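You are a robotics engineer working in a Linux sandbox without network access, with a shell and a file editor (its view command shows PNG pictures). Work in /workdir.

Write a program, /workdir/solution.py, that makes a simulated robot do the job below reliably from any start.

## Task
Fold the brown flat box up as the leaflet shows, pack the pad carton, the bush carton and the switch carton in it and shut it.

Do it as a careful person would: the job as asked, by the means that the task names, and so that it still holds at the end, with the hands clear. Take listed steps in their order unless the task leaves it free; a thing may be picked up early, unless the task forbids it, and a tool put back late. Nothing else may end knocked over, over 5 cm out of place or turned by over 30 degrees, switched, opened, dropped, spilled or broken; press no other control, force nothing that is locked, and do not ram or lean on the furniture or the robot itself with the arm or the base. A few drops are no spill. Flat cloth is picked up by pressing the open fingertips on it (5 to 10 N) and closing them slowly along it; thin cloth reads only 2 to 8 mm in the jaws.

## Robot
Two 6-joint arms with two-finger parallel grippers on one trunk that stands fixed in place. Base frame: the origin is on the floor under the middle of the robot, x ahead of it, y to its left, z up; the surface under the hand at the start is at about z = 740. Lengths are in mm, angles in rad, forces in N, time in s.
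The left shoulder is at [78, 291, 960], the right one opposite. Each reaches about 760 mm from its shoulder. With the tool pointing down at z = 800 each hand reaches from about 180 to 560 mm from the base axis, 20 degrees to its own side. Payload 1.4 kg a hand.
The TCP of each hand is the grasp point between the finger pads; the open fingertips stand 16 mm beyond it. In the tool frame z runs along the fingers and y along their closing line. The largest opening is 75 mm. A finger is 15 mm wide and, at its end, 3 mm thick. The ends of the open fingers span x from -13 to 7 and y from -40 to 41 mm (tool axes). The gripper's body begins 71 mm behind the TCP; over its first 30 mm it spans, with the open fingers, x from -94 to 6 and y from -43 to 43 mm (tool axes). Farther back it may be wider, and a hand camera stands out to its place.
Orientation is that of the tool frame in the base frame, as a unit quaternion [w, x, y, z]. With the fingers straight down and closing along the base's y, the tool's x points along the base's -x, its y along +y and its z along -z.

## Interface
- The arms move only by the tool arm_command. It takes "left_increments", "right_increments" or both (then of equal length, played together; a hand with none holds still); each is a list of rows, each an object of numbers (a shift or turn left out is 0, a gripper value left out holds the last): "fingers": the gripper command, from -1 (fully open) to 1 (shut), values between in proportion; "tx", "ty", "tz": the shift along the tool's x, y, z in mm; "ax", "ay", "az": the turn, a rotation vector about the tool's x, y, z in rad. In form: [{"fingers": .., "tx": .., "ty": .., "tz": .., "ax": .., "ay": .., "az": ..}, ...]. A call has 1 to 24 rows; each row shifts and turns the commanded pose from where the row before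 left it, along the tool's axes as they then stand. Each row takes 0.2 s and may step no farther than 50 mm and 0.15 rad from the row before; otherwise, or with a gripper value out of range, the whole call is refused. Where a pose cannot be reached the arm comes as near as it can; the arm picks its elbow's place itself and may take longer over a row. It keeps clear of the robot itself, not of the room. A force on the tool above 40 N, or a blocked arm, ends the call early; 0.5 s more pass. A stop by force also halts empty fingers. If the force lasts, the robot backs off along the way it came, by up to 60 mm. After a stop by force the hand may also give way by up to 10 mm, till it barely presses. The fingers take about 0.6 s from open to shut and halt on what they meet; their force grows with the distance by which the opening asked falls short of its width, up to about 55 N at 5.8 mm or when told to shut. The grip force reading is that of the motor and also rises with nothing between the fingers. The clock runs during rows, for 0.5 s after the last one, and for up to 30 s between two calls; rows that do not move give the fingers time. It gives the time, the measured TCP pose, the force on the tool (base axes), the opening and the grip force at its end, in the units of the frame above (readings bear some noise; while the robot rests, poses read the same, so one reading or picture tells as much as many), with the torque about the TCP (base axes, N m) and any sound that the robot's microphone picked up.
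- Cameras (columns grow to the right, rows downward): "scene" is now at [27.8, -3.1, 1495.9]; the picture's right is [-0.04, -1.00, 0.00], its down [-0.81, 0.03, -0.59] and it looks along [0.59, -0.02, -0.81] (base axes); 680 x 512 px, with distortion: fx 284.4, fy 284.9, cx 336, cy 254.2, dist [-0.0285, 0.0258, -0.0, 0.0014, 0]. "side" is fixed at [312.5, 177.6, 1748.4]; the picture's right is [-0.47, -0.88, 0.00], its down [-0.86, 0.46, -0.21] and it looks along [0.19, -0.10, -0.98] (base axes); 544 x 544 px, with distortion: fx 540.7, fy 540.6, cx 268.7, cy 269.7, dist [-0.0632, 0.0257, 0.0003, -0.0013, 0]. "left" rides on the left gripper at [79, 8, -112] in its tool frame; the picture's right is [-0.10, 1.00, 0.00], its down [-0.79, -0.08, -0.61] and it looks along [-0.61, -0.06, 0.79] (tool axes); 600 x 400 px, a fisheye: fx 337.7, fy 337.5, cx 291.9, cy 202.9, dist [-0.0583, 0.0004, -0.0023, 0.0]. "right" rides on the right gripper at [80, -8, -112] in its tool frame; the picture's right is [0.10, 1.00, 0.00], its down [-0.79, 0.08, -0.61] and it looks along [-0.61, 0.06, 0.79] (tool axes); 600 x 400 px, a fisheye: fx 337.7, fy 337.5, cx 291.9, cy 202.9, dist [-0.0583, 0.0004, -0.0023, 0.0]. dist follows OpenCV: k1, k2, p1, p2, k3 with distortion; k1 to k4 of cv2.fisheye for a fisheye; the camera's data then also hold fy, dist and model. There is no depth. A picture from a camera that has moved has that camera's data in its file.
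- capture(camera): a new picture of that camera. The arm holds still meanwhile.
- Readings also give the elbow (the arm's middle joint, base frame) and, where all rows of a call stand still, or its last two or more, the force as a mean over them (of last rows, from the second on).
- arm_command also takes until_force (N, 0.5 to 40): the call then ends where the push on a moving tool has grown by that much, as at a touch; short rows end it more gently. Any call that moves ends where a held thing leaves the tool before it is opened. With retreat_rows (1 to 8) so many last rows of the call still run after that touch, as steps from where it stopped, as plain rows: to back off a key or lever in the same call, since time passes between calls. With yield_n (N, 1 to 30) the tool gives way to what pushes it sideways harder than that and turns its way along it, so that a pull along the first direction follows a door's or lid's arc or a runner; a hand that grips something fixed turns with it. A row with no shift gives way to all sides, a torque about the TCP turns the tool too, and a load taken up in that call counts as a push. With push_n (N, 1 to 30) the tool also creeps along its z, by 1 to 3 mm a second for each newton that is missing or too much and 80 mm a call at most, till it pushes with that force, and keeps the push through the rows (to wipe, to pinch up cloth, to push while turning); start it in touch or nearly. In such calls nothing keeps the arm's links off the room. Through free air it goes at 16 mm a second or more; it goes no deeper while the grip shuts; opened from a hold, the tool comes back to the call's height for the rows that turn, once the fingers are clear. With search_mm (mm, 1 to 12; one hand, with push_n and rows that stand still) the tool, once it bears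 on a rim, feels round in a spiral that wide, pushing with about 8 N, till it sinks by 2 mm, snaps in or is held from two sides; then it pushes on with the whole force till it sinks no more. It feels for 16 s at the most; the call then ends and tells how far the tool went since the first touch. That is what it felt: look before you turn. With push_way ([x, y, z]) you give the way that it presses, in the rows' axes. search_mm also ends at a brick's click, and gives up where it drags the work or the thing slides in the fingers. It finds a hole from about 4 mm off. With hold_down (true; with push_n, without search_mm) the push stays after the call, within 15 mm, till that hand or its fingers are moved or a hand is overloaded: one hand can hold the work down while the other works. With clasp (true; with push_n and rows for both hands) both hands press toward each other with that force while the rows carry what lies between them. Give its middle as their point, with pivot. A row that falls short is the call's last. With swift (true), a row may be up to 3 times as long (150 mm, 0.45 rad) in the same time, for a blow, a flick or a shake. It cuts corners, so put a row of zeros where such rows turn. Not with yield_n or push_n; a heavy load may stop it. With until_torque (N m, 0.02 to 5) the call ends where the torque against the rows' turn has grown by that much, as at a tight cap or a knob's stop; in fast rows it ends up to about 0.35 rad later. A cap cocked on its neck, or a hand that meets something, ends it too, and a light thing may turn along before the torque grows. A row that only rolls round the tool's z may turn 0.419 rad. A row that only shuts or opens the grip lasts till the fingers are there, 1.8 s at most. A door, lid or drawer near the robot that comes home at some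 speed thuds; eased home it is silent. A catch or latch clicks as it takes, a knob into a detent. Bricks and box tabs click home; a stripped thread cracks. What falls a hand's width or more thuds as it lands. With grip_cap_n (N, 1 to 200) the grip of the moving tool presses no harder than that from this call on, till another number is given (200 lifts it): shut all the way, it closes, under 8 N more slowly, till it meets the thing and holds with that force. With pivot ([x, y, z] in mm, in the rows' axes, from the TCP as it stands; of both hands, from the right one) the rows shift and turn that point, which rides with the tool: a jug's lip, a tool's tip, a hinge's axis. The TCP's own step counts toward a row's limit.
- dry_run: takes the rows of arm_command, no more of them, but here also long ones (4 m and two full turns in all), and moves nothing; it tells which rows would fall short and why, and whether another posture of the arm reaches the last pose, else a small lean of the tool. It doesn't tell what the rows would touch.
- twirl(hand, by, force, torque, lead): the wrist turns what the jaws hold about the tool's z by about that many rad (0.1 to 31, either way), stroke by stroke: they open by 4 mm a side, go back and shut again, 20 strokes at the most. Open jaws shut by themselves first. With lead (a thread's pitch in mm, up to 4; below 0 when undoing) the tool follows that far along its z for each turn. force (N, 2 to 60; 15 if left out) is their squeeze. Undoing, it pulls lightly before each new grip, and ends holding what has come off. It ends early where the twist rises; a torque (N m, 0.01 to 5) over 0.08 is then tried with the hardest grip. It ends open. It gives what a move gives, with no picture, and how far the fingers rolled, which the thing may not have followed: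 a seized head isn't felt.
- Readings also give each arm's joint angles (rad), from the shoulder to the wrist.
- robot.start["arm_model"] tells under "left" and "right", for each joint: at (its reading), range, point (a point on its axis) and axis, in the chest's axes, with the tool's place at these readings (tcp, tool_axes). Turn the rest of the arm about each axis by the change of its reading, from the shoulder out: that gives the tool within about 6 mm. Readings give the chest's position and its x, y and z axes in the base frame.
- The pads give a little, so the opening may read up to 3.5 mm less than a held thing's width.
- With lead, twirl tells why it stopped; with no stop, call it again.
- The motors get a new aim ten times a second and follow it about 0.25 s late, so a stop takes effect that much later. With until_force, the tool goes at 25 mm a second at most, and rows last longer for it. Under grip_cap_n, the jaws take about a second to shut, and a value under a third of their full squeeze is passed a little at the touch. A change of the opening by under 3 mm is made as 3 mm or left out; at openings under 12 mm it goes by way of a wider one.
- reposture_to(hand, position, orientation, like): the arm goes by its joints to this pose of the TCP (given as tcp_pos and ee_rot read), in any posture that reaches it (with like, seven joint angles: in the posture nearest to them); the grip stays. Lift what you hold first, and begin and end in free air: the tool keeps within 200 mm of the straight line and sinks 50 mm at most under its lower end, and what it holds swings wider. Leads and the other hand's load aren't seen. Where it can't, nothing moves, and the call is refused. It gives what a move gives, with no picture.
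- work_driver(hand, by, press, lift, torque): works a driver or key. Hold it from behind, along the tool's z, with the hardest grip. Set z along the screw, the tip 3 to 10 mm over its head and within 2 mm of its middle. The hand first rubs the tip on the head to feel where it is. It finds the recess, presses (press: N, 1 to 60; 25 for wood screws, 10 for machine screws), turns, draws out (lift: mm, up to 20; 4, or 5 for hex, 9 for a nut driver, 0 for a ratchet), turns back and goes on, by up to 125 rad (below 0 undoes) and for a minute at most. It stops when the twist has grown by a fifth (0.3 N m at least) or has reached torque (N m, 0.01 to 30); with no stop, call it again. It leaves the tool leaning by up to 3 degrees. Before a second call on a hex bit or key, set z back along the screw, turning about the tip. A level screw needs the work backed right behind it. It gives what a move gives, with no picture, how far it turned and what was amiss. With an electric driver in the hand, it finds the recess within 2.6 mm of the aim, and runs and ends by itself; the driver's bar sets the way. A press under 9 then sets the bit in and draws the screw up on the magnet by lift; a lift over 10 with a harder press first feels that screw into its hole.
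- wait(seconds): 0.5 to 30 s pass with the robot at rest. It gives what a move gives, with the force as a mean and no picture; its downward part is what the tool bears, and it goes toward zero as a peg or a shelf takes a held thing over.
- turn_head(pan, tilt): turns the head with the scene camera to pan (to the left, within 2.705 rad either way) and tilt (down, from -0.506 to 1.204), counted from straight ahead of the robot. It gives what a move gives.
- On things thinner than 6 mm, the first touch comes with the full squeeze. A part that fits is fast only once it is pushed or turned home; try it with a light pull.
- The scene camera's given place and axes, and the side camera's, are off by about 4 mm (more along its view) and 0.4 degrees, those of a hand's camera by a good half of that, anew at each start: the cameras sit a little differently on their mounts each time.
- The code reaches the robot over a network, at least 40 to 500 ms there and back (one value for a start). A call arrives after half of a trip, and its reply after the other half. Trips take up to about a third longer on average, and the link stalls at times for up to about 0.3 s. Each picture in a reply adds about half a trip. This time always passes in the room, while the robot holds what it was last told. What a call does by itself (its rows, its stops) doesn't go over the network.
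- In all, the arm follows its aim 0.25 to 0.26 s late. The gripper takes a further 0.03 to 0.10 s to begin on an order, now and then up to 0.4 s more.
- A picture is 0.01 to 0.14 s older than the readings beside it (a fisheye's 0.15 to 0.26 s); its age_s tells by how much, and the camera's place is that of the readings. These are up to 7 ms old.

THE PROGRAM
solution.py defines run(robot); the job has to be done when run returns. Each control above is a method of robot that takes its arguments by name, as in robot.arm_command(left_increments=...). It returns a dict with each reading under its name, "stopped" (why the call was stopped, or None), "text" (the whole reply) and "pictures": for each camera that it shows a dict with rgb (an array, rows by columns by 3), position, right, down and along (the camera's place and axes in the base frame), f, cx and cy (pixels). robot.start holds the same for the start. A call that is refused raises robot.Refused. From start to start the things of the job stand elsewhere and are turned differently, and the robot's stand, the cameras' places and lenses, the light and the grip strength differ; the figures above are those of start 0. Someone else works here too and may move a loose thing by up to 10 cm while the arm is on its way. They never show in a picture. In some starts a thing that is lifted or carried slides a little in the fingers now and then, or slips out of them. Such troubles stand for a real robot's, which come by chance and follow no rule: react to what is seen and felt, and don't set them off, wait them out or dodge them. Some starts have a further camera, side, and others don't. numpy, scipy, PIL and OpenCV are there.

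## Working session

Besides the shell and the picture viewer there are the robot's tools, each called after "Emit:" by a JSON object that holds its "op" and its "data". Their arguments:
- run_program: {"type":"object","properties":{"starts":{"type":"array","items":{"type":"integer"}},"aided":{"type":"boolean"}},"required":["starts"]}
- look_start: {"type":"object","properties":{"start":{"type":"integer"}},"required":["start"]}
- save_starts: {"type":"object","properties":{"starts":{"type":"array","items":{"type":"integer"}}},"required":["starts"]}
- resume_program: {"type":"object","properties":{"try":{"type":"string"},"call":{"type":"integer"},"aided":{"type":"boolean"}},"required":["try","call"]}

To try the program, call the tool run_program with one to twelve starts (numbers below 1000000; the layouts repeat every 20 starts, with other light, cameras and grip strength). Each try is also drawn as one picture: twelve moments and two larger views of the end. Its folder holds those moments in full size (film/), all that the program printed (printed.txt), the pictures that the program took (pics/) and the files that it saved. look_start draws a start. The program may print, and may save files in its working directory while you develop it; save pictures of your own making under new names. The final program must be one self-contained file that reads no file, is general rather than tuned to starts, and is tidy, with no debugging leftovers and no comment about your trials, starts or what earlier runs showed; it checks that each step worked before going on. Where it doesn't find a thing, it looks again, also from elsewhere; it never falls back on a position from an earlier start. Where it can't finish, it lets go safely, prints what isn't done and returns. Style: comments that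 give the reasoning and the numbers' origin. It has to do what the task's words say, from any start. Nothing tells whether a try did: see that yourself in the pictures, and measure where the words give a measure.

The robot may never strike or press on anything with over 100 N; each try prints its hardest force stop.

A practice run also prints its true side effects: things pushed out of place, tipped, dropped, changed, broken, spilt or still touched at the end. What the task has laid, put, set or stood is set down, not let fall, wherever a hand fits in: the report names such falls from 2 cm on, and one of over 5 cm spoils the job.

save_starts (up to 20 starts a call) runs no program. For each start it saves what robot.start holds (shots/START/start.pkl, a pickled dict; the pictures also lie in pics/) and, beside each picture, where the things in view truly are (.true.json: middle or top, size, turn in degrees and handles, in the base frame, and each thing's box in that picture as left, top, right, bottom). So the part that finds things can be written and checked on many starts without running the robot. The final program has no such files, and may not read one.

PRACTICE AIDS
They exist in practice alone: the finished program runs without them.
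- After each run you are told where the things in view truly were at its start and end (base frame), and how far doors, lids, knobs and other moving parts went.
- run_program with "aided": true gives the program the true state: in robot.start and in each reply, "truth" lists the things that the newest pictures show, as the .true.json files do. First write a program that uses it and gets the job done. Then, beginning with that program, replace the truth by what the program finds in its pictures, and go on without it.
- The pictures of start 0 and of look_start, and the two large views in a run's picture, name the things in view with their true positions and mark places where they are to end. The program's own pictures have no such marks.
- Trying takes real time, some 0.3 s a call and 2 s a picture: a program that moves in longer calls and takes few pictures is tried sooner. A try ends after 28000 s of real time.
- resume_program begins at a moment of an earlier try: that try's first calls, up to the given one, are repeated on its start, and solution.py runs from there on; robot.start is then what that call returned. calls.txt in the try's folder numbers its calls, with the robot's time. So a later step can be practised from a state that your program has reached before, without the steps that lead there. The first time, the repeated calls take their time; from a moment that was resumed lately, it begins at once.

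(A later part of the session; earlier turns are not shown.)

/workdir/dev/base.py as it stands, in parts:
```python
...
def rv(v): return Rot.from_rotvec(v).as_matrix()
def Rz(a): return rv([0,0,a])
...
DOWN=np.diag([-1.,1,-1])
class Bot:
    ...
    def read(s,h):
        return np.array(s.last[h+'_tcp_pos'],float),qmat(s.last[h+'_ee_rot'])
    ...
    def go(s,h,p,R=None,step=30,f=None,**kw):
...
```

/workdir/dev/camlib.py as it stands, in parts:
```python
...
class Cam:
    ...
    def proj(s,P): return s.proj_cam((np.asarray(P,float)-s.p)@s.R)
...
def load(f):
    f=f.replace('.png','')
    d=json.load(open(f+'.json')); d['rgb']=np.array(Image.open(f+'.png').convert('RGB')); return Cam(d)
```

View /workdir/pics/rect.png

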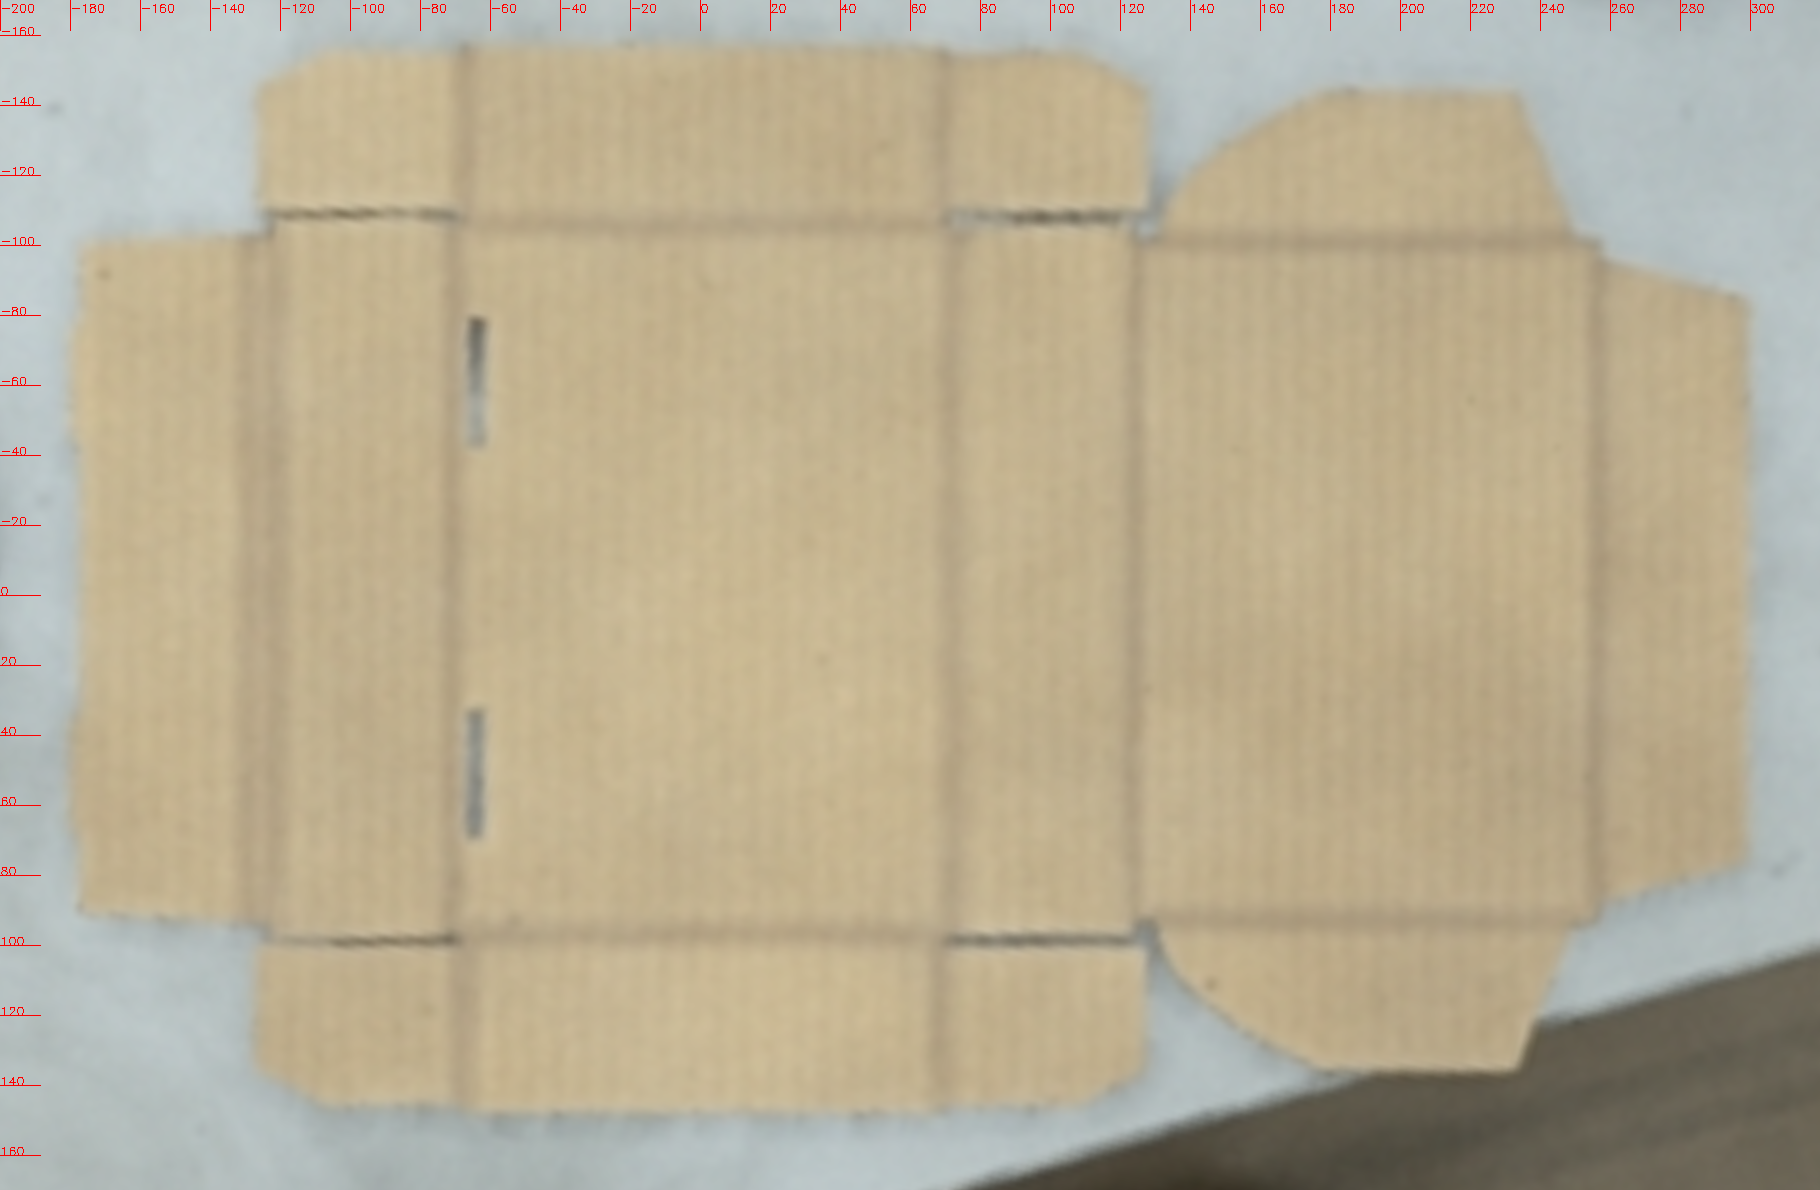

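```bash
cd /workdir; cat > dev/ortho.py <<'E'
import sys; sys.path.insert(0,'dev')
from camlib import *
S=.36
xs=np.arange(900,0,-1/S); ys=np.arange(680,-680,-1/S)
Y,X=np.meshgrid(ys,xs); P=np.stack([X,Y,0*X+740],-1)
tiles=[]
for s in range(20):
    c=load(f'shots/{s}/pics/000_scene'); uv=c.proj(P).astype('f4')
    im=cv2.remap(c.rgb,uv[...,0],uv[...,1],cv2.INTER_LINEAR)
    c=load(f'shots/{s}/pics/000_side'); uv=c.proj(P).astype('f4')
    im2=cv2.remap(c.rgb,uv[...,0],uv[...,1],cv2.INTER_LINEAR)
    m=(im2.sum(-1)>0)&(im2.sum(-1)>im.sum(-1)*1.5)
    im[m]=im2[m]
    for x in range(100,900,100): cv2.line(im,(0,int((900-x)*S)),(im.shape[1],int((900-x)*S)),(255,0,0) if x in(200,600) else (255,150,150),1)
    cv2.line(im,(int(680*S),0),(int(680*S),400),(255,0,0),1)
    cv2.putText(im,str(s),(5,20),0,.7,(255,255,0),2)
    tiles.append(im)
M=np.vstack([np.hstack(tiles[i*4:i*4+4]) for i in range(5)])
Image.fromarray(M).save('pics/ortho.png')
E
python3 dev/ortho.py
```

```text
(no output)
```

View /workdir/pics/ortho.png

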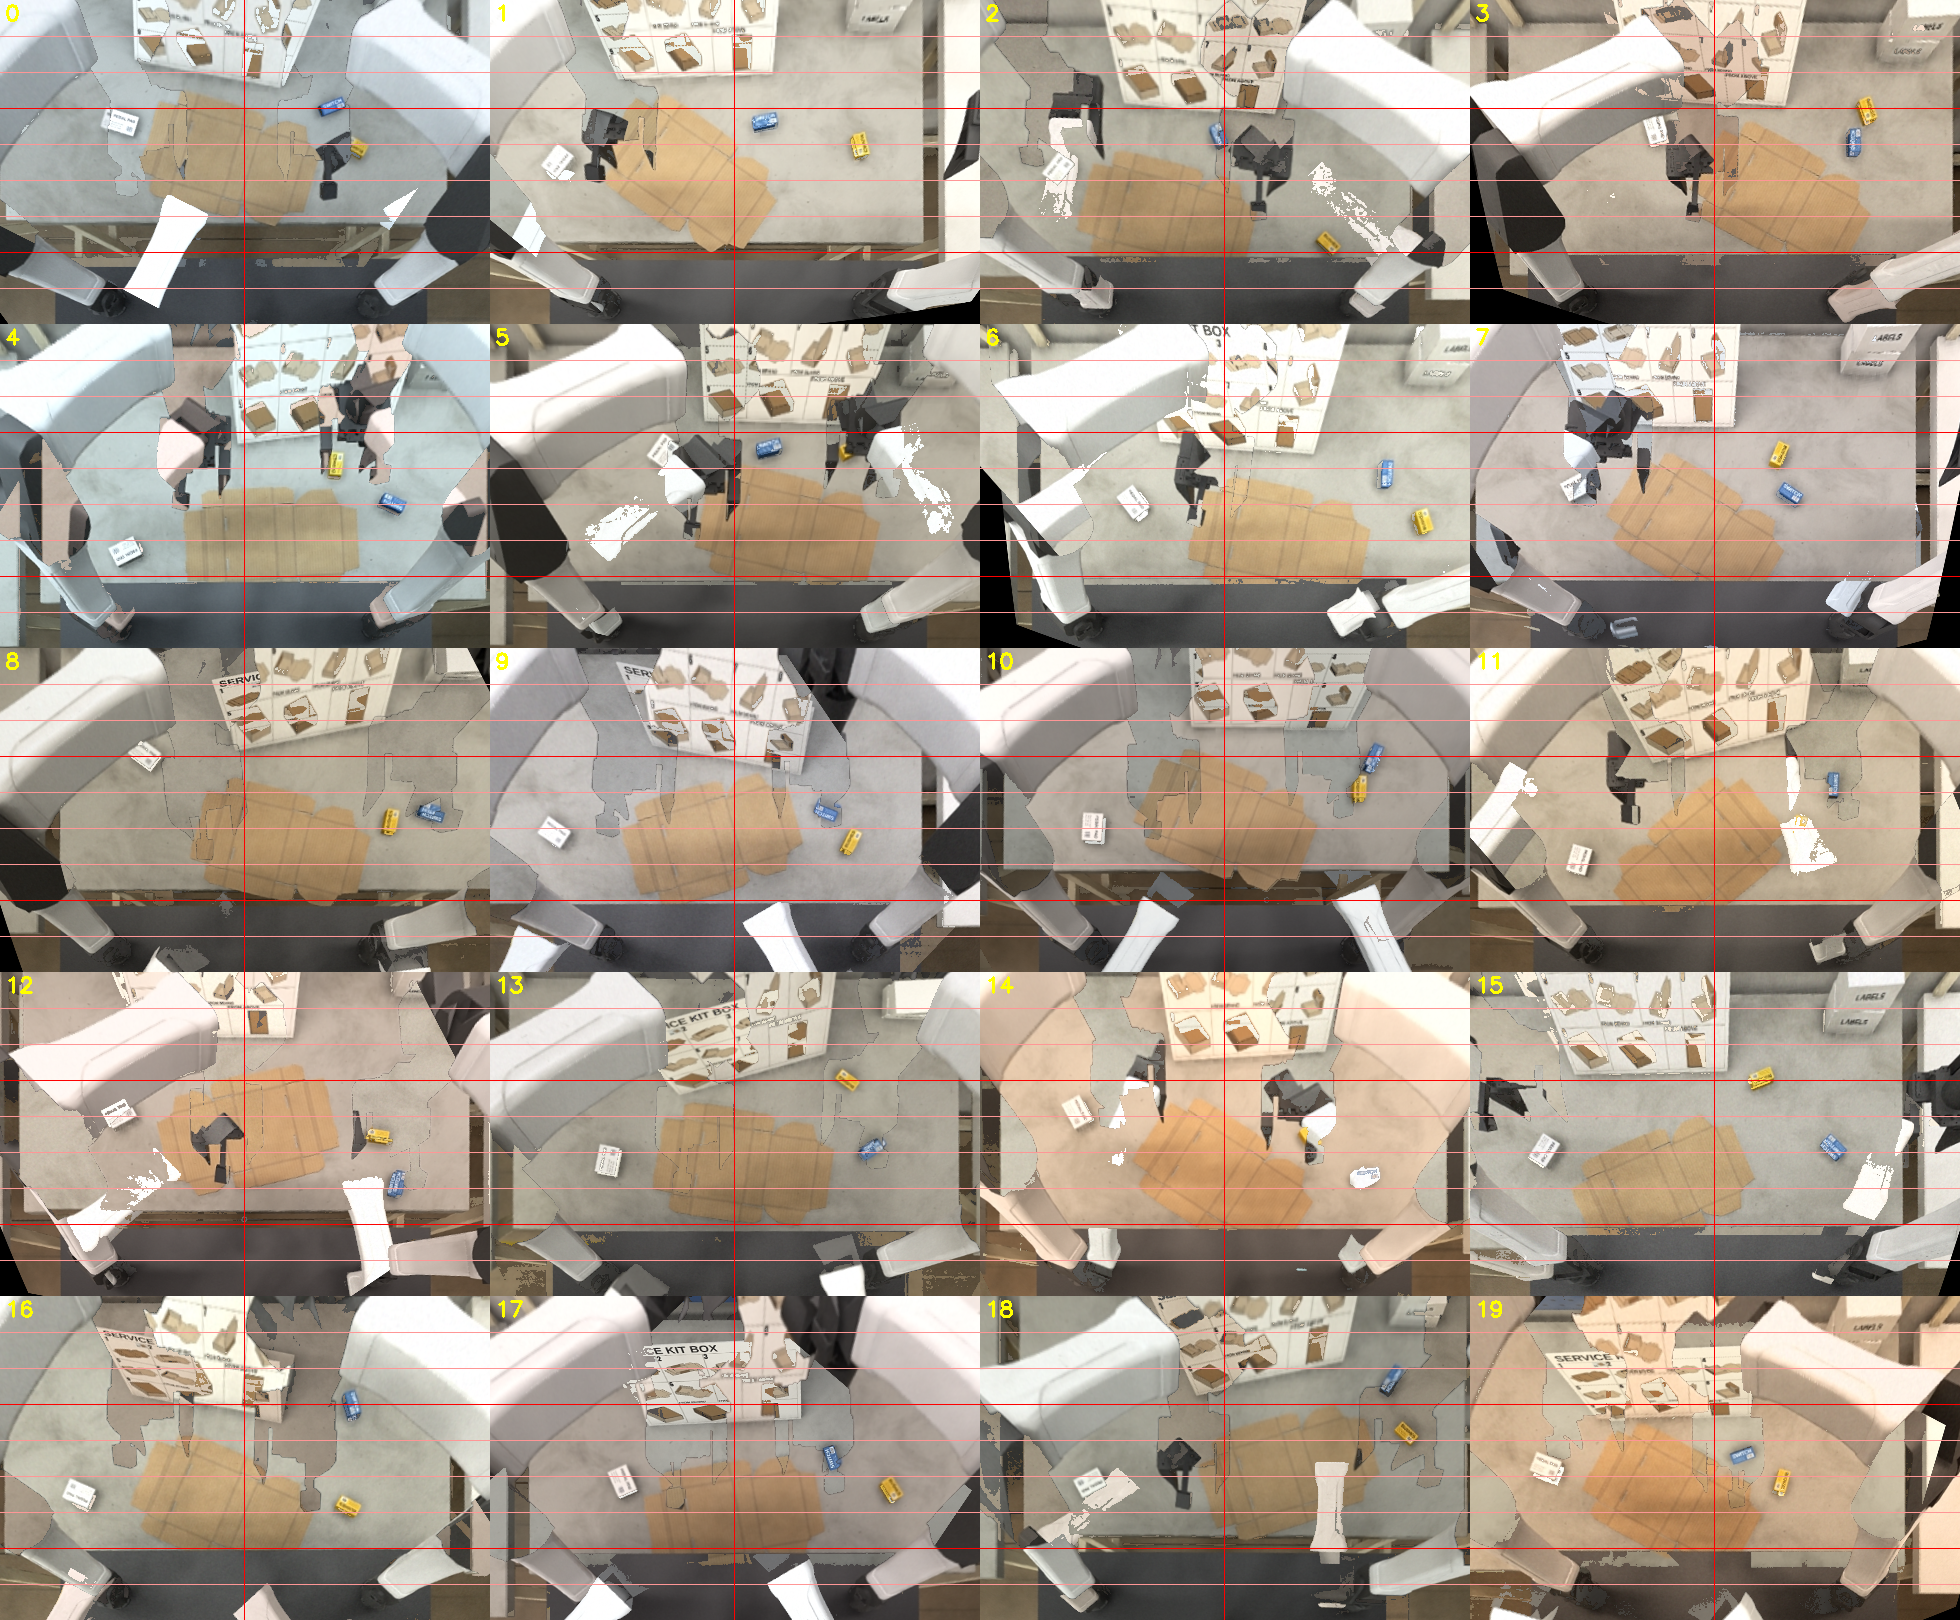

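```bash
cd /workdir; cat > dev/kin.py <<'E'
J=[0,1,3,4,5,6]
class Kin:
    def __init__(s,start,h):
        m=start['arm_model'][h]; c=np.array(start['chest position']); A=np.array(start['chest axes']).T
        s.q0=np.array(m['at'])[J]; s.lim=np.array(m['range'])[J]
        s.pt=np.array(m['point'])[J]@A.T+c; ax=np.array(m['axis'])[J]@A.T
        s.ax=ax/np.linalg.norm(ax,axis=1,keepdims=True)
        s.p0=A@m['tcp']+c; u,_,v=np.linalg.svd(A@np.array(m['tool_axes']).T); s.R0=u@v
    def chain(s,q):
        R=np.eye(3); t=np.zeros(3); pts=[]; axs=[]
        for i in range(6):
            pts.append(R@s.pt[i]+t); axs.append(R@s.ax[i])
            Ri=cv2.Rodrigues(s.ax[i]*(q[i]-s.q0[i]))[0]
            t=t+R@(s.pt[i]-Ri@s.pt[i]); R=R@Ri
        return R@s.p0+t,R@s.R0,np.array(pts),np.array(axs)
    def fk(s,q): return s.chain(q)[:2]
    def jac(s,q):
        p,R,pts,axs=s.chain(q); return p,R,np.vstack([np.cross(axs,p-pts).T,axs.T])
    def ik(s,p,R,q=None):
        if q is None:
            b=np.arctan2(p[1]-s.pt[0,1],p[0]-s.pt[0,0])*s.ax[0,2]
            q=np.array([b,.6,1.6,.9,1.57,0.])
        q=np.array(q,float); W=np.array([1,1,1,200,200,200.])
        for _ in range(60):
            pq,Rq,Jq=s.jac(q); e=np.r_[p-pq,cv2.Rodrigues(R@Rq.T)[0].ravel()]*W
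            if np.abs(e).max()<.02: break
            A=Jq*W[:,None]; d=np.linalg.solve(A.T@A+np.eye(6)*25,A.T@e)
            q=q+d*min(1,.4/np.abs(d).max())
        ok=np.abs(e).max()<.5
        return q,(min((q-s.lim[:,0]).min(),(s.lim[:,1]-q).min()) if ok else -9)
E
cat > dev/t.py <<'E'
exec(open('dev/base.py').read()); exec(open('dev/kin.py').read())
import pickle
d=pickle.load(open('shots/0/start.pkl','rb'))
for h in('left','right'):
    k=Kin(d,h); 
    p,R,pts,axs=k.chain(np.array([0,0,np.pi/2,np.pi/2,np.pi/2,0])); print(p,R,pts,axs,sep='\n')
print(k.fk([-0.393, 0.136,  1.593, 1.41, 1.58, -0.389]))
k=Kin(d,'left')
for z in (760,800,900,1000):
  for tilt in (-60,-45,-30,-15,0,15,30,45,60,75,90):
    R=rv([0,-np.radians(tilt),0])@DOWN
    ok=[r for r in range(80,800,10) if k.ik(np.array([60+r,300,z]),R)[1]>.05]
    print(z,tilt,(min(ok),max(ok)) if ok else None,end='; ')
  print()
print(k.ik(np.array([460,300,760.]),DOWN))
E
python3 dev/t.py
```

```text
[ 280.98  299.88 1043.72]
[[-1.  0.  0.]
 [ 0.  1. -0.]
 [-0. -0. -1.]]
[[  60.02  299.98  919.1 ]
 [  80.06  299.95  960.  ]
 [  80.02  299.99 1224.  ]
 [ 324.98  299.82 1284.06]
 [ 364.47  299.85 1209.98]
 [ 325.    299.86 1174.75]]
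[[ 0.  0. -1.]
 [ 0.  1.  0.]
 [ 0.  1. -0.]
 [ 0.  1. -0.]
 [ 1. -0.  0.]
 [-0.  0.  1.]]
[ 280.8  -300.06 1043.7 ]
[[-1.  0.  0.]
 [ 0.  1. -0.]
 [-0. -0. -1.]]
[[  59.78 -300.02  919.1 ]
 [  79.78 -299.99  960.  ]
 [  79.72 -300.03 1224.  ]
 [ 324.79 -300.15 1283.99]
 [ 364.25 -300.11 1210.08]
 [ 324.76 -300.08 1174.69]]
[[ 0.  0.  1.]
 [ 0.  1.  0.]
 [ 0.  1. -0.]
 [ 0.  1.  0.]
 [-1.  0.  0.]
 [-0. -0. -1.]]
(array([ 299.53, -419.18, 1001.97]), array([[-1.  ,  0.  , -0.  ],
       [ 0.  ,  1.  , -0.01],
       [ 0.  , -0.01, -1.  ]]))
760 -60 (80, 200); 760 -45 (80, 270); 760 -30 (80, 340); 760 -15 (80, 420); 760 0 (80, 490); 760 15 (130, 550); 760 30 (200, 610); 760 45 (260, 670); 760 60 (330, 720); 760 75 (470, 740); 760 90 (600, 750); 
800 -60 (80, 180); 800 -45 (80, 250); 800 -30 (80, 330); 800 -15 (80, 410); 800 0 (80, 480); 800 15 (100, 550); 800 30 (170, 610); 800 45 (250, 670); 800 60 (310, 720); 800 75 (440, 750); 800 90 (580, 760); 
900 -60 (80, 90); 900 -45 (80, 150); 900 -30 (80, 240); 900 -15 (80, 350); 900 0 (80, 440); 900 15 (80, 520); 900 30 (80, 590); 900 45 (120, 650); 900 60 (190, 710); 900 75 (330, 750); 900 90 (490, 770); 
1000 -60 None; 1000 -45 None; 1000 -30 None; 1000 -15 None; 1000 0 (120, 330); 1000 15 (80, 460); 1000 30 (80, 540); 1000 45 (80, 610); 1000 60 (130, 680); 1000 75 (200, 730); 1000 90 (310, 770); 
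(array([-0.  ,  0.89,  1.44,  0.81,  1.57, -0.  ]), np.float64(0.7269698291978192))
```

```bash
cd /workdir; cat > dev/e2.py <<'E'
import pickle
def run(robot):
    b=Bot(robot); K={h:Kin(robot.start,h) for h in('left','right')}
    log=[]
    def snap(c):
        r=robot.capture(camera=c); log.append((c,b.last,r))
    b.go('right',[300,-420,950],DOWN); b.go('left',[300,420,950],DOWN)
    snap('scene'); snap('side')
    rng=np.random.default_rng(1)
    for h,sg in(('left',1),('right',-1)):
        n=0
        while n<22:
            p=np.array([rng.uniform(270,430),rng.uniform(-130,130)-40,rng.uniform(800,880)])
            az=np.arctan2(p[1]-300*sg,p[0]-60)
            R=Rz(az)@rv([rng.uniform(-.6,.6),-rng.uniform(-.1,.6),0])@Rz(rng.uniform(-1.5,1.5))@DOWN
            if K[h].ik(p,R)[1]<.2: continue
            cam=p+R@[80,0,-112]; d=R@[-.45,0,.9]; hit=cam+d*(740-cam[2])/d[2]
            if cam[2]<850 or cam[0]<230 or d[2]>-.6 or abs(hit[0]-295)>130 or abs(hit[1]+70)>200: continue
            p0,R0=b.cmd[h]
            w=Rot.from_matrix(R0.T@R).as_rotvec()
            if min(K[h].ik(p0+(p-p0)*t,R0@rv(w*t))[1] for t in(.25,.5,.75))<.15: continue
            b.go(h,p,R); snap(h); n+=1
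        b.go(h,[330,150*sg,900],DOWN)
        b.go(h,[300,420*sg,950],DOWN)
    pickle.dump(log,open('log.pkl','wb'))
E
cat dev/base.py dev/kin.py dev/e2.py > solution.py
```

```text
(no output)
```

Emit:
{"op": "run_program", "data": {"starts": [4,24], "aided": true}}

```text
start 4: the program ran to its end; ended at 162 s after 96 calls; force stops 0; side effects: none; picture: runs/004_start4/film.png
truly, at the start (base frame, mm): brown flat box middle [295.0, -14.0, 741.0], turned -178.0 degrees; pad carton middle [271.0, 326.0, 748.0], turned 116.0 degrees; brown flat box inside top [295.0, -16.0, 743.0], turned -178.0 degrees; bush carton middle [503.0, -250.0, 750.0], turned -6.0 degrees; switch carton middle [396.0, -402.0, 751.0], turned 65.0 degrees; brown flat box front wall middle [291.0, 83.0, 741.0], turned to -0.0 degrees (shut 90.0, open 0.0); brown flat box wall top middle [290.0, 112.0, 741.0], turned to -0.0 degrees (shut 90.0, open 0.0); brown flat box left lid wing middle [419.0, -202.0, 741.0], turned to 0.0 degrees (shut 90.0, open 0.0); brown flat box inner wall middle [289.0, 140.0, 741.0], turned to -0.0 degrees (shut 90.0, open 0.0); brown flat box lid middle [303.0, -203.0, 741.0], turned to 0.0 degrees (shut 90.0, open 0.0); brown flat box left front ear middle [418.0, 89.0, 741.0], turned to -0.0 degrees (shut 90.0, open 0.0); brown flat box left back ear middle [426.0, -106.0, 741.0], turned to 0.0 degrees (shut 90.0, open 0.0); brown flat box back wall middle [299.0, -111.0, 741.0], turned to -0.0 degrees (shut 90.0, open 0.0); brown flat box lid flap middle [306.0, -291.0, 741.0], turned to 0.0 degrees (shut 90.0, open 0.0); brown flat box left side middle [422.0, -9.0, 741.0], turned to 0.0 degrees (shut 90.0, open 0.0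); brown flat box right front ear middle [164.0, 78.0, 741.0], turned to -0.0 degrees (shut 90.0, open 0.0)
truly, at the end (base frame, mm): brown flat box middle [295.0, -14.0, 741.0], turned -178.0 degrees; pad carton middle [271.0, 326.0, 748.0], turned 116.0 degrees; brown flat box inside top [295.0, -16.0, 743.0], turned -178.0 degrees; bush carton middle [503.0, -250.0, 750.0], turned -6.0 degrees; switch carton middle [396.0, -402.0, 751.0], turned 65.0 degrees; brown flat box lid flap middle [306.0, -291.0, 741.0], turned to 0.0 degrees (shut 90.0, open 0.0); brown flat box lid middle [303.0, -203.0, 741.0], turned to 0.0 degrees (shut 90.0, open 0.0); brown flat box right lid wing middle [187.0, -211.0, 741.0], turned to 0.0 degrees (shut 90.0, open 0.0); brown flat box left lid wing middle [419.0, -202.0, 741.0], turned to 0.0 degrees (shut 90.0, open 0.0); brown flat box inner wall middle [289.0, 140.0, 741.0], turned to -0.0 degrees (shut 90.0, open 0.0); brown flat box wall top middle [290.0, 112.0, 741.0], turned to -0.0 degrees (shut 90.0, open 0.0); brown flat box back wall middle [299.0, -111.0, 741.0], turned to -0.0 degrees (shut 90.0, open 0.0); brown flat box right back ear middle [172.0, -116.0, 741.0], turned to 0.0 degrees (shut 90.0, open 0.0); brown flat box front wall middle [291.0, 83.0, 741.0], turned to -0.0 degrees (shut 90.0, open 0.0); brown flat box left back ear middle [426.0, -106.0, 741.0], turned to 0.0 degrees (shut 90.0, open 0.0); brown flat box left front ear middle [418.0, 89.0, 741.0], turned to -0.0 degrees (shut 90.0, open 0.0)
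truly, parts that move: brown flat box front wall turns from 90 (shut) to 0 (open) degrees: -0 at the start, -0 to -0 on the way, -0 at the end; brown flat box wall top turns from 90 (shut) to 0 (open) degrees: -0 at the start, -0 to -0 on the way, -0 at the end; brown flat box left lid wing turns from 90 (shut) to 0 (open) degrees: 0 at the start, 0 to 0 on the way, 0 at the end; brown flat box inner wall turns from 90 (shut) to 0 (open) degrees: -0 at the start, -0 to -0 on the way, -0 at the end; brown flat box lid turns from 90 (shut) to 0 (open) degrees: 0 at the start, 0 to 0 on the way, 0 at the end; brown flat box left front ear turns from 90 (shut) to 0 (open) degrees: -0 at the start, -0 to -0 on the way, -0 at the end; brown flat box left back ear turns from 90 (shut) to 0 (open) degrees: 0 at the start, 0 to 0 on the way, 0 at the end; brown flat box back wall turns from 90 (shut) to 0 (open) degrees: -0 at the start, -0 to -0 on the way, -0 at the end
7 -0.05] F [0.7, 0.3, 2.4] None t 82.9 []
right cmd [295.7  -55.1  835.15] err [-0.1  -0.5  -2.15] [-0.06  0.53 -0.62] F [2.5, 2.1, -1.0] None t 86.0 []
right cmd [302.63 -78.13 843.47] err [2.67 3.13 2.43] [ 1.25 -0.34 -0.83] F [3.0, 1.7, 0.3] None t 88.8 []
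right cmd [301.58 -45.94 830.87] err [-0.78 -0.66 -4.67] [-0.8   0.17  0.66] F [1.8, 1.3, 0.0] None t 94.4 []
right cmd [346.26  -3.74 830.72] err [-1.46  0.24  1.28] [-0.33 -0.65  0.2 ] F [-4.7, -2.1, 1.5] None t 97.2 []
right cmd [379.03 -55.62 833.31] err [ 0.17 -0.98 -3.81] [-0.03  0.71 -0.39] F [-0.6, -0.9, 0.5] None t 99.7 []
right cmd [296.65  68.04 812.58] err [ 2.05 -1.84  0.92] [ 0.17 -0.96  0.28] F [-4.2, -3.9, 1.1] None t 102.2 []
right cmd [ 273.23 -127.1   824.88] err [-1.53  3.1  -3.18] [-0.24  0.5  -0.11] F [1.9, 2.3, -0.1] None t 105.7 []
right cmd [303.2  -23.98 862.23] err [ 0.    0.08 -5.03] [-0.57 -0.11  0.51] F [-2.0, 0.1, -0.8] None t 110.8 []
right cmd [329.27 -85.02 857.36] err [ 0.63 -0.68 -2.96] [ 0.09  0.8  -0.56] F [2.0, 2.6, 0.1] None t 114.4 []
right cmd [412.04  20.67 832.63] err [ 2.26 -3.77  3.17] [ 0.3  -0.61 -1.02] F [-1.6, -2.4, -1.2] None t 117.4 []
right cmd [336.19   8.57 826.35] err [-0.89  0.13 -5.75] [-0.86  0.24  0.85] F [2.1, 1.4, -0.3] None t 122.2 []
right cmd [ 298.1  -151.55  805.96] err [-0.5  -1.95 -4.16] [-0.06  0.54 -0.58] F [1.5, 2.5, -0.8] None t 127.1 []
right cmd [ 352.85 -136.57  842.  ] err [ 0.75 -0.33 -3.1 ] [-0.59  0.18  1.05] F [2.7, 1.4, -0.5] None t 131.9 []
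right cmd [ 307.86 -160.88  861.62] err [-1.46  0.48  0.58] [-0.47 -0.3  -0.02] F [-1.5, -0.2, 0.0] None t 134.2 []
right cmd [ 325.62 -148.48  851.98] err [ 0.88 -0.42 -2.08] [-0.1   0.75 -0.6 ] F [1.9, 1.0, -0.6] None t 139.5 []
right cmd [305.02 -14.14 842.4 ] err [ 0.58 -3.46  3.1 ] [-0.34 -0.79  0.15] F [-1.7, -1.9, -0.5] None t 141.8 []
right cmd [304.8  -40.72 807.83] err [-0.8   0.22 -3.33] [-0.6   0.24 -0.05] F [1.8, 3.2, -1.0] None t 144.0 []
right cmd [346.11 -92.88 846.36] err [-0.21 -0.92  0.64] [ 0.05 -0.72  1.06] F [-3.2, -1.6, 0.6] None t 148.1 []
right cmd [339.8   39.83 818.77] err [2.6  0.47 5.03] [ 0.14 -1.34  0.47] F [0.5, 0.3, 0.7] None t 151.1 []
right cmd [309.   -93.41 876.57] err [ 1.   -0.09 -2.27] [-0.32  0.61 -0.68] F [2.3, 2.4, -0.2] None t 155.0 []
right cmd [ 330 -150  900] err [ 0.1 -0.6 -4.4] [-0.46  0.23  0.8 ] F [0.7, -0.1, -1.4] None t 158.8 []
right cmd [ 300 -420  950] err [-1.5 -1.1 -0.2] [-0.57 -0.23 -0.23] F [-1.8, 1.0, -0.8] None t 161.6 []

start 24: the program ran to its end; ended at 139 s after 96 calls; force stops 0; side effects: none; picture: runs/004_start24/film.png
truly, at the start (base frame, mm): brown flat box middle [295.0, -14.0, 741.0], turned -178.0 degrees; pad carton middle [271.0, 326.0, 748.0], turned 116.0 degrees; brown flat box inside top [295.0, -16.0, 743.0], turned -178.0 degrees; bush carton middle [503.0, -250.0, 750.0], turned -6.0 degrees; switch carton middle [396.0, -402.0, 751.0], turned 65.0 degrees; brown flat box front wall middle [291.0, 83.0, 741.0], turned to -0.0 degrees (shut 90.0, open 0.0); brown flat box wall top middle [290.0, 112.0, 741.0], turned to -0.0 degrees (shut 90.0, open 0.0); brown flat box inner wall middle [289.0, 140.0, 741.0], turned to -0.0 degrees (shut 90.0,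 open 0.0); brown flat box lid flap middle [306.0, -291.0, 741.0], turned to 0.0 degrees (shut 90.0, open 0.0); brown flat box lid middle [303.0, -203.0, 741.0], turned to 0.0 degrees (shut 90.0, open 0.0); brown flat box left lid wing middle [419.0, -202.0, 741.0], turned to 0.0 degrees (shut 90.0, open 0.0); brown flat box left front ear middle [418.0, 89.0, 741.0], turned to -0.0 degrees (shut 90.0, open 0.0); brown flat box left side middle [422.0, -9.0, 741.0], turned to 0.0 degrees (shut 90.0, open 0.0); brown flat box back wall middle [299.0, -111.0, 741.0], turned to -0.0 degrees (shut 90.0, open 0.0); brown flat box right front ear middle [164.0, 78.0, 741.0], turned to -0.0 degrees (shut 90.0, open 0.0); brown flat box left back ear middle [426.0, -106.0, 741.0], turned to 0.0 degrees (shut 90.0, open 0.0)
truly, at the end (base frame, mm): brown flat box middle [295.0, -14.0, 741.0], turned -178.0 degrees; pad carton middle [271.0, 326.0, 748.0], turned 116.0 degrees; brown flat box inside top [295.0, -16.0, 743.0], turned -178.0 degrees; bush carton middle [503.0, -250.0, 750.0], turned -6.0 degrees; switch carton middle [396.0, -402.0, 751.0], turned 65.0 degrees; brown flat box lid flap middle [306.0, -291.0, 741.0], turned to 0.0 degrees (shut 90.0, open 0.0); brown flat box lid middle [303.0, -203.0, 741.0], turned to 0.0 degrees (shut 90.0, open 0.0); brown flat box right lid wing middle [187.0, -211.0, 741.0], turned to 0.0 degrees (shut 90.0, open 0.0); brown flat box left lid wing middle [419.0, -202.0, 741.0], turned to 0.0 degrees (shut 90.0, open 0.0); brown flat box inner wall middle [289.0, 140.0, 741.0], turned to -0.0 degrees (shut 90.0, open 0.0); brown flat box wall top middle [290.0, 112.0, 741.0], turned to -0.0 degrees (shut 90.0, open 0.0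); brown flat box back wall middle [299.0, -111.0, 741.0], turned to -0.0 degrees (shut 90.0, open 0.0); brown flat box right back ear middle [172.0, -116.0, 741.0], turned to 0.0 degrees (shut 90.0, open 0.0); brown flat box front wall middle [291.0, 83.0, 741.0], turned to -0.0 degrees (shut 90.0, open 0.0); brown flat box left back ear middle [426.0, -106.0, 741.0], turned to 0.0 degrees (shut 90.0, open 0.0); brown flat box left front ear middle [418.0, 89.0, 741.0], turned to -0.0 degrees (shut 90.0, open 0.0)
truly, parts that move: brown flat box front wall turns from 90 (shut) to 0 (open) degrees: -0 at the start, -0 to -0 on the way, -0 at the end; brown flat box wall top turns from 90 (shut) to 0 (open) degrees: -0 at the start, -0 to -0 on the way, -0 at the end; brown flat box inner wall turns from 90 (shut) to 0 (open) degrees: -0 at the start, -0 to -0 on the way, -0 at the end; brown flat box lid flap turns from 90 (shut) to 0 (open) degrees: 0 at the start, 0 to 0 on the way, 0 at the end; brown flat box lid turns from 90 (shut) to 0 (open) degrees: 0 at the start, 0 to 0 on the way, 0 at the end; brown flat box left lid wing turns from 90 (shut) to 0 (open) degrees: 0 at the start, 0 to 0 on the way, 0 at the end; brown flat box left front ear turns from 90 (shut) to 0 (open) degrees: -0 at the start, -0 to -0 on the way, -0 at the end; brown flat box left side turns from 90 (shut) to 0 (open) degrees: 0 at the start, 0 to 0 on the way, 0 at the end
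29 -1.17  0.07] F [1.6, 1.1, 0.0] None t 70.5 []
right cmd [295.7  -55.1  835.15] err [-0.5  -0.7  -3.15] [-0.14  0.64 -0.77] F [-0.1, -1.1, -0.5] None t 73.2 []
right cmd [302.63 -78.13 843.47] err [3.47 3.33 1.83] [ 1.21 -0.19 -0.84] F [1.0, 1.2, 0.4] None t 75.6 []
right cmd [301.58 -45.94 830.87] err [-0.08 -0.66 -3.17] [-0.88  0.29  0.89] F [1.1, 1.5, 0.6] None t 80.8 []
right cmd [346.26  -3.74 830.72] err [-1.46  0.74  1.88] [-0.25 -0.57 -0.04] F [-0.8, 0.1, -0.6] None t 83.0 []
right cmd [379.03 -55.62 833.31] err [-0.83 -0.58 -3.51] [-0.15  0.72 -0.75] F [4.1, 1.5, -0.4] None t 85.0 []
right cmd [296.65  68.04 812.58] err [ 3.55 -3.24  2.52] [ 0.14 -1.31  0.09] F [-2.1, -2.5, 0.5] None t 87.0 []
right cmd [ 273.23 -127.1   824.88] err [ 0.47  2.7  -1.88] [-0.08  0.52 -0.11] F [0.9, 2.2, 0.2] None t 90.0 []
right cmd [303.2  -23.98 862.23] err [-0.2  -0.52 -4.93] [-0.66  0.01  0.56] F [-1.0, 1.0, -0.8] None t 94.6 []
right cmd [329.27 -85.02 857.36] err [-0.07 -0.28 -2.36] [-0.16  0.82 -0.62] F [0.0, -1.0, 0.3] None t 97.8 []
right cmd [412.04  20.67 832.63] err [ 2.56 -2.47  3.07] [ 0.25 -0.47 -0.76] F [-2.8, -3.6, -0.2] None t 100.4 []
right cmd [336.19   8.57 826.35] err [-0.69  0.03 -4.15] [-0.96  0.28  0.73] F [2.2, 0.8, -0.8] None t 104.8 []
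right cmd [ 298.1  -151.55  805.96] err [-1.   -1.65 -3.96] [-0.33  0.62 -0.97] F [2.0, 2.4, -1.0] None t 109.2 []
right cmd [ 352.85 -136.57  842.  ] err [ 0.45 -0.03 -2.7 ] [-0.82  0.13  0.8 ] F [2.6, 0.2, 0.1] None t 113.6 []
right cmd [ 307.86 -160.88  861.62] err [-1.26 -0.02 -0.82] [-0.54 -0.16  0.02] F [-2.9, 0.2, 1.1] None t 115.4 []
right cmd [ 325.62 -148.48  851.98] err [ 0.98 -0.22 -2.08] [-0.01  0.68 -0.59] F [1.7, 0.5, -0.9] None t 120.2 []
right cmd [305.02 -14.14 842.4 ] err [ 3.98 -3.66  1.8 ] [-0.11 -0.66  0.1 ] F [-1.4, -1.9, 0.3] None t 122.1 []
right cmd [304.8  -40.72 807.83] err [ 0.1  -0.58 -3.03] [-0.65  0.41 -0.14] F [0.0, 1.5, -1.6] None t 123.8 []
right cmd [346.11 -92.88 846.36] err [-0.71 -0.32  1.74] [ 0.12 -0.57  1.06] F [-3.3, -2.6, 1.4] None t 127.4 []
right cmd [339.8   39.83 818.77] err [3.9  1.07 5.73] [ 0.02 -1.38  0.22] F [0.5, 0.0, 1.9] None t 130.0 []
right cmd [309.   -93.41 876.57] err [ 2.1   0.01 -2.57] [-0.09  0.51 -0.65] F [2.8, 2.4, -0.7] None t 133.4 []
right cmd [ 330 -150  900] err [ 0.9 -0.3 -4. ] [-0.23  0.23  0.8 ] F [1.0, 0.5, -1.1] None t 136.6 []
right cmd [ 300 -420  950] err [ 1.5  0.1 -2.7] [-0.46  0.   -0.11] F [-2.2, 1.0, -1.6] None t 139.2 []
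```

```bash
cd /workdir; ls runs runs/*start4; cat runs/*start4/printed.txt | cut -c1-150 | head -30
```

```text
runs:
002_start1
003_start0
004_start24
004_start4

runs/004_start4:
calls.txt
film
film.png
log.pkl
pics
printed.txt
solution.py
right cmd [ 300 -420  950] err [-1.4 -0.2 -0.1] [-0.11  0.34 -0.34] F [3.3, -0.6, 0.7] None t 2.3 []
left cmd [300 420 950] err [-4.7 -0.9  0.2] [0.34 0.23 0.11] F [-1.8, -1.7, -0.8] None t 5.5 []
left cmd [351.89  77.12 811.53] err [-0.49 -0.22  0.57] [-1.13 -0.15  0.44] F [-2.5, 2.6, 1.0] None t 9.8 []
left cmd [322.76  34.99 824.26] err [-2.86  0.41 -2.26] [ 0.31 -0.43  0.15] F [-1.9, 0.6, -1.1] None t 12.3 []
left cmd [ 302.55 -101.8   860.03] err [ 1.85  2.3  -5.73] [ 1.14  0.05 -0.06] F [0.1, 0.0, 0.5] None t 16.1 []
left cmd [ 313.85 -168.16  851.66] err [ 0.75  2.56 -9.46] [0.82 0.85 0.6 ] F [1.0, -2.1, -1.0] None t 21.2 []
left cmd [408.77  -5.64 864.82] err [ -3.77   3.44 -11.12] [0.88 0.63 0.33] F [-2.2, 1.9, -1.3] None t 23.9 []
left cmd [ 381.66 -136.54  830.1 ] err [0.94 0.64 5.4 ] [-0.68 -0.29  0.17] F [-4.6, 6.8, -0.7] None t 26.2 []
left cmd [363.84  48.32 858.12] err [ 0.46  1.08 -4.32] [0.52 0.32 0.17] F [0.4, -1.7, -0.6] None t 28.9 []
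left cmd [ 287.56 -117.16  822.7 ] err [3.94 1.96 6.8 ] [-0.49 -0.93  0.01] F [-4.6, 6.0, 0.1] None t 31.6 []
left cmd [380.34 -39.91 806.17] err [-4.84 -0.49 -6.77] [0.81 1.09 0.19] F [0.9, -0.7, -0.5] None t 34.8 []
left cmd [350.97  34.12 823.6 ] err [-0.17  1.18 -4.7 ] [ 0.74  0.85 -0.01] F [2.9, -3.1, -0.8] None t 36.9 []
left cmd [370.04  10.34 841.72] err [-2.44  0.06 -5.72] [ 0.95  0.72 -0.74] F [3.2, -2.9, -0.7] None t 42.4 []
left cmd [302.19  86.94 860.66] err [ 0.31  1.56 -1.56] [0.59 0.63 0.82] F [2.6, -1.3, 1.1] None t 46.6 []
left cmd [328.03  27.81 802.12] err [-0.53  0.89  3.58] [-0.73 -0.22  0.21] F [-2.9, 3.4, -0.3] None t 48.5 []
left cmd [294.7  -37.32 811.52] err [ 0.5  -0.98  3.78] [-0.8   0.19  0.62] F [0.5, -1.6, 0.5] None t 52.2 []
left cmd [288.9  -76.33 807.49] err [-0.2  -0.17  4.31] [-0.42 -0.34 -0.68] F [-2.4, 5.4, -0.4] None t 54.2 []
left cmd [ 316.13 -144.59  859.28] err [-0.13  2.79 -8.28] [1.02 0.89 0.48] F [0.1, -0.2, -0.5] None t 56.9 []
left cmd [338.71   8.15 812.51] err [ 2.99 -2.35  3.59] [-0.52 -0.89 -0.08] F [0.9, -0.8, -0.3] None t 59.3 []
left cmd [304.63 -62.19 837.06] err [-1.13  2.89  3.24] [-0.06  0.52  0.3 ] F [-0.6, 1.7, 0.9] None t 61.9 []
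left cmd [291.15 -69.45 827.14] err [ 0.55  0.55 -1.34] [0.52 0.55 0.03] F [1.7, -2.9, -0.1] None t 63.5 []
left cmd [373.32  76.2  827.95] err [ 1.98 -1.4   2.05] [-0.21 -0.5  -0.86] F [-2.1, 2.4, -0.1] None t 66.0 []
left cmd [314.34 -26.92 844.59] err [ 1.26  2.72 -3.39] [ 0.99  0.21 -0.05] F [3.8, -2.9, -0.4] None t 69.1 []
left cmd [313.49 -20.15 864.44] err [ 1.21 -2.75  4.26] [-0.27 -1.04 -0.63] F [2.2, -1.4, 1.0] None t 71.9 []
left cmd [330 150 900] err [ 1.5 -4.6 -3.3] [-0.34  0.11  0.23] F [3.7, -0.8, -0.5] None t 74.3 []
left cmd [300 420 950] err [-1.5 -0.1 -0.2] [ 0.8  -0.11  0.23] F [-2.2, -2.1, -1.3] None t 77.1 []
right cmd [ 389.35 -137.03  864.51] err [-2.65 -3.07  2.29] [-0.22 -0.01 -0.75] F [-4.1, -1.0, -0.6] None t 80.3 []
right cmd [304.11  32.43 822.23] err [ 3.49 -0.13  4.97] [ 0.14 -1.17 -0.05] F [0.7, 0.3, 2.4] None t 82.9 []
right cmd [295.7  -55.1  835.15] err [-0.1  -0.5  -2.15] [-0.06  0.53 -0.62] F [2.5, 2.1, -1.0] None t 86.0 []
right cmd [302.63 -78.13 843.47] err [2.67 3.13 2.43] [ 1.25 -0.34 -0.83] F [3.0, 1.7, 0.3] None t 88.8 []
```

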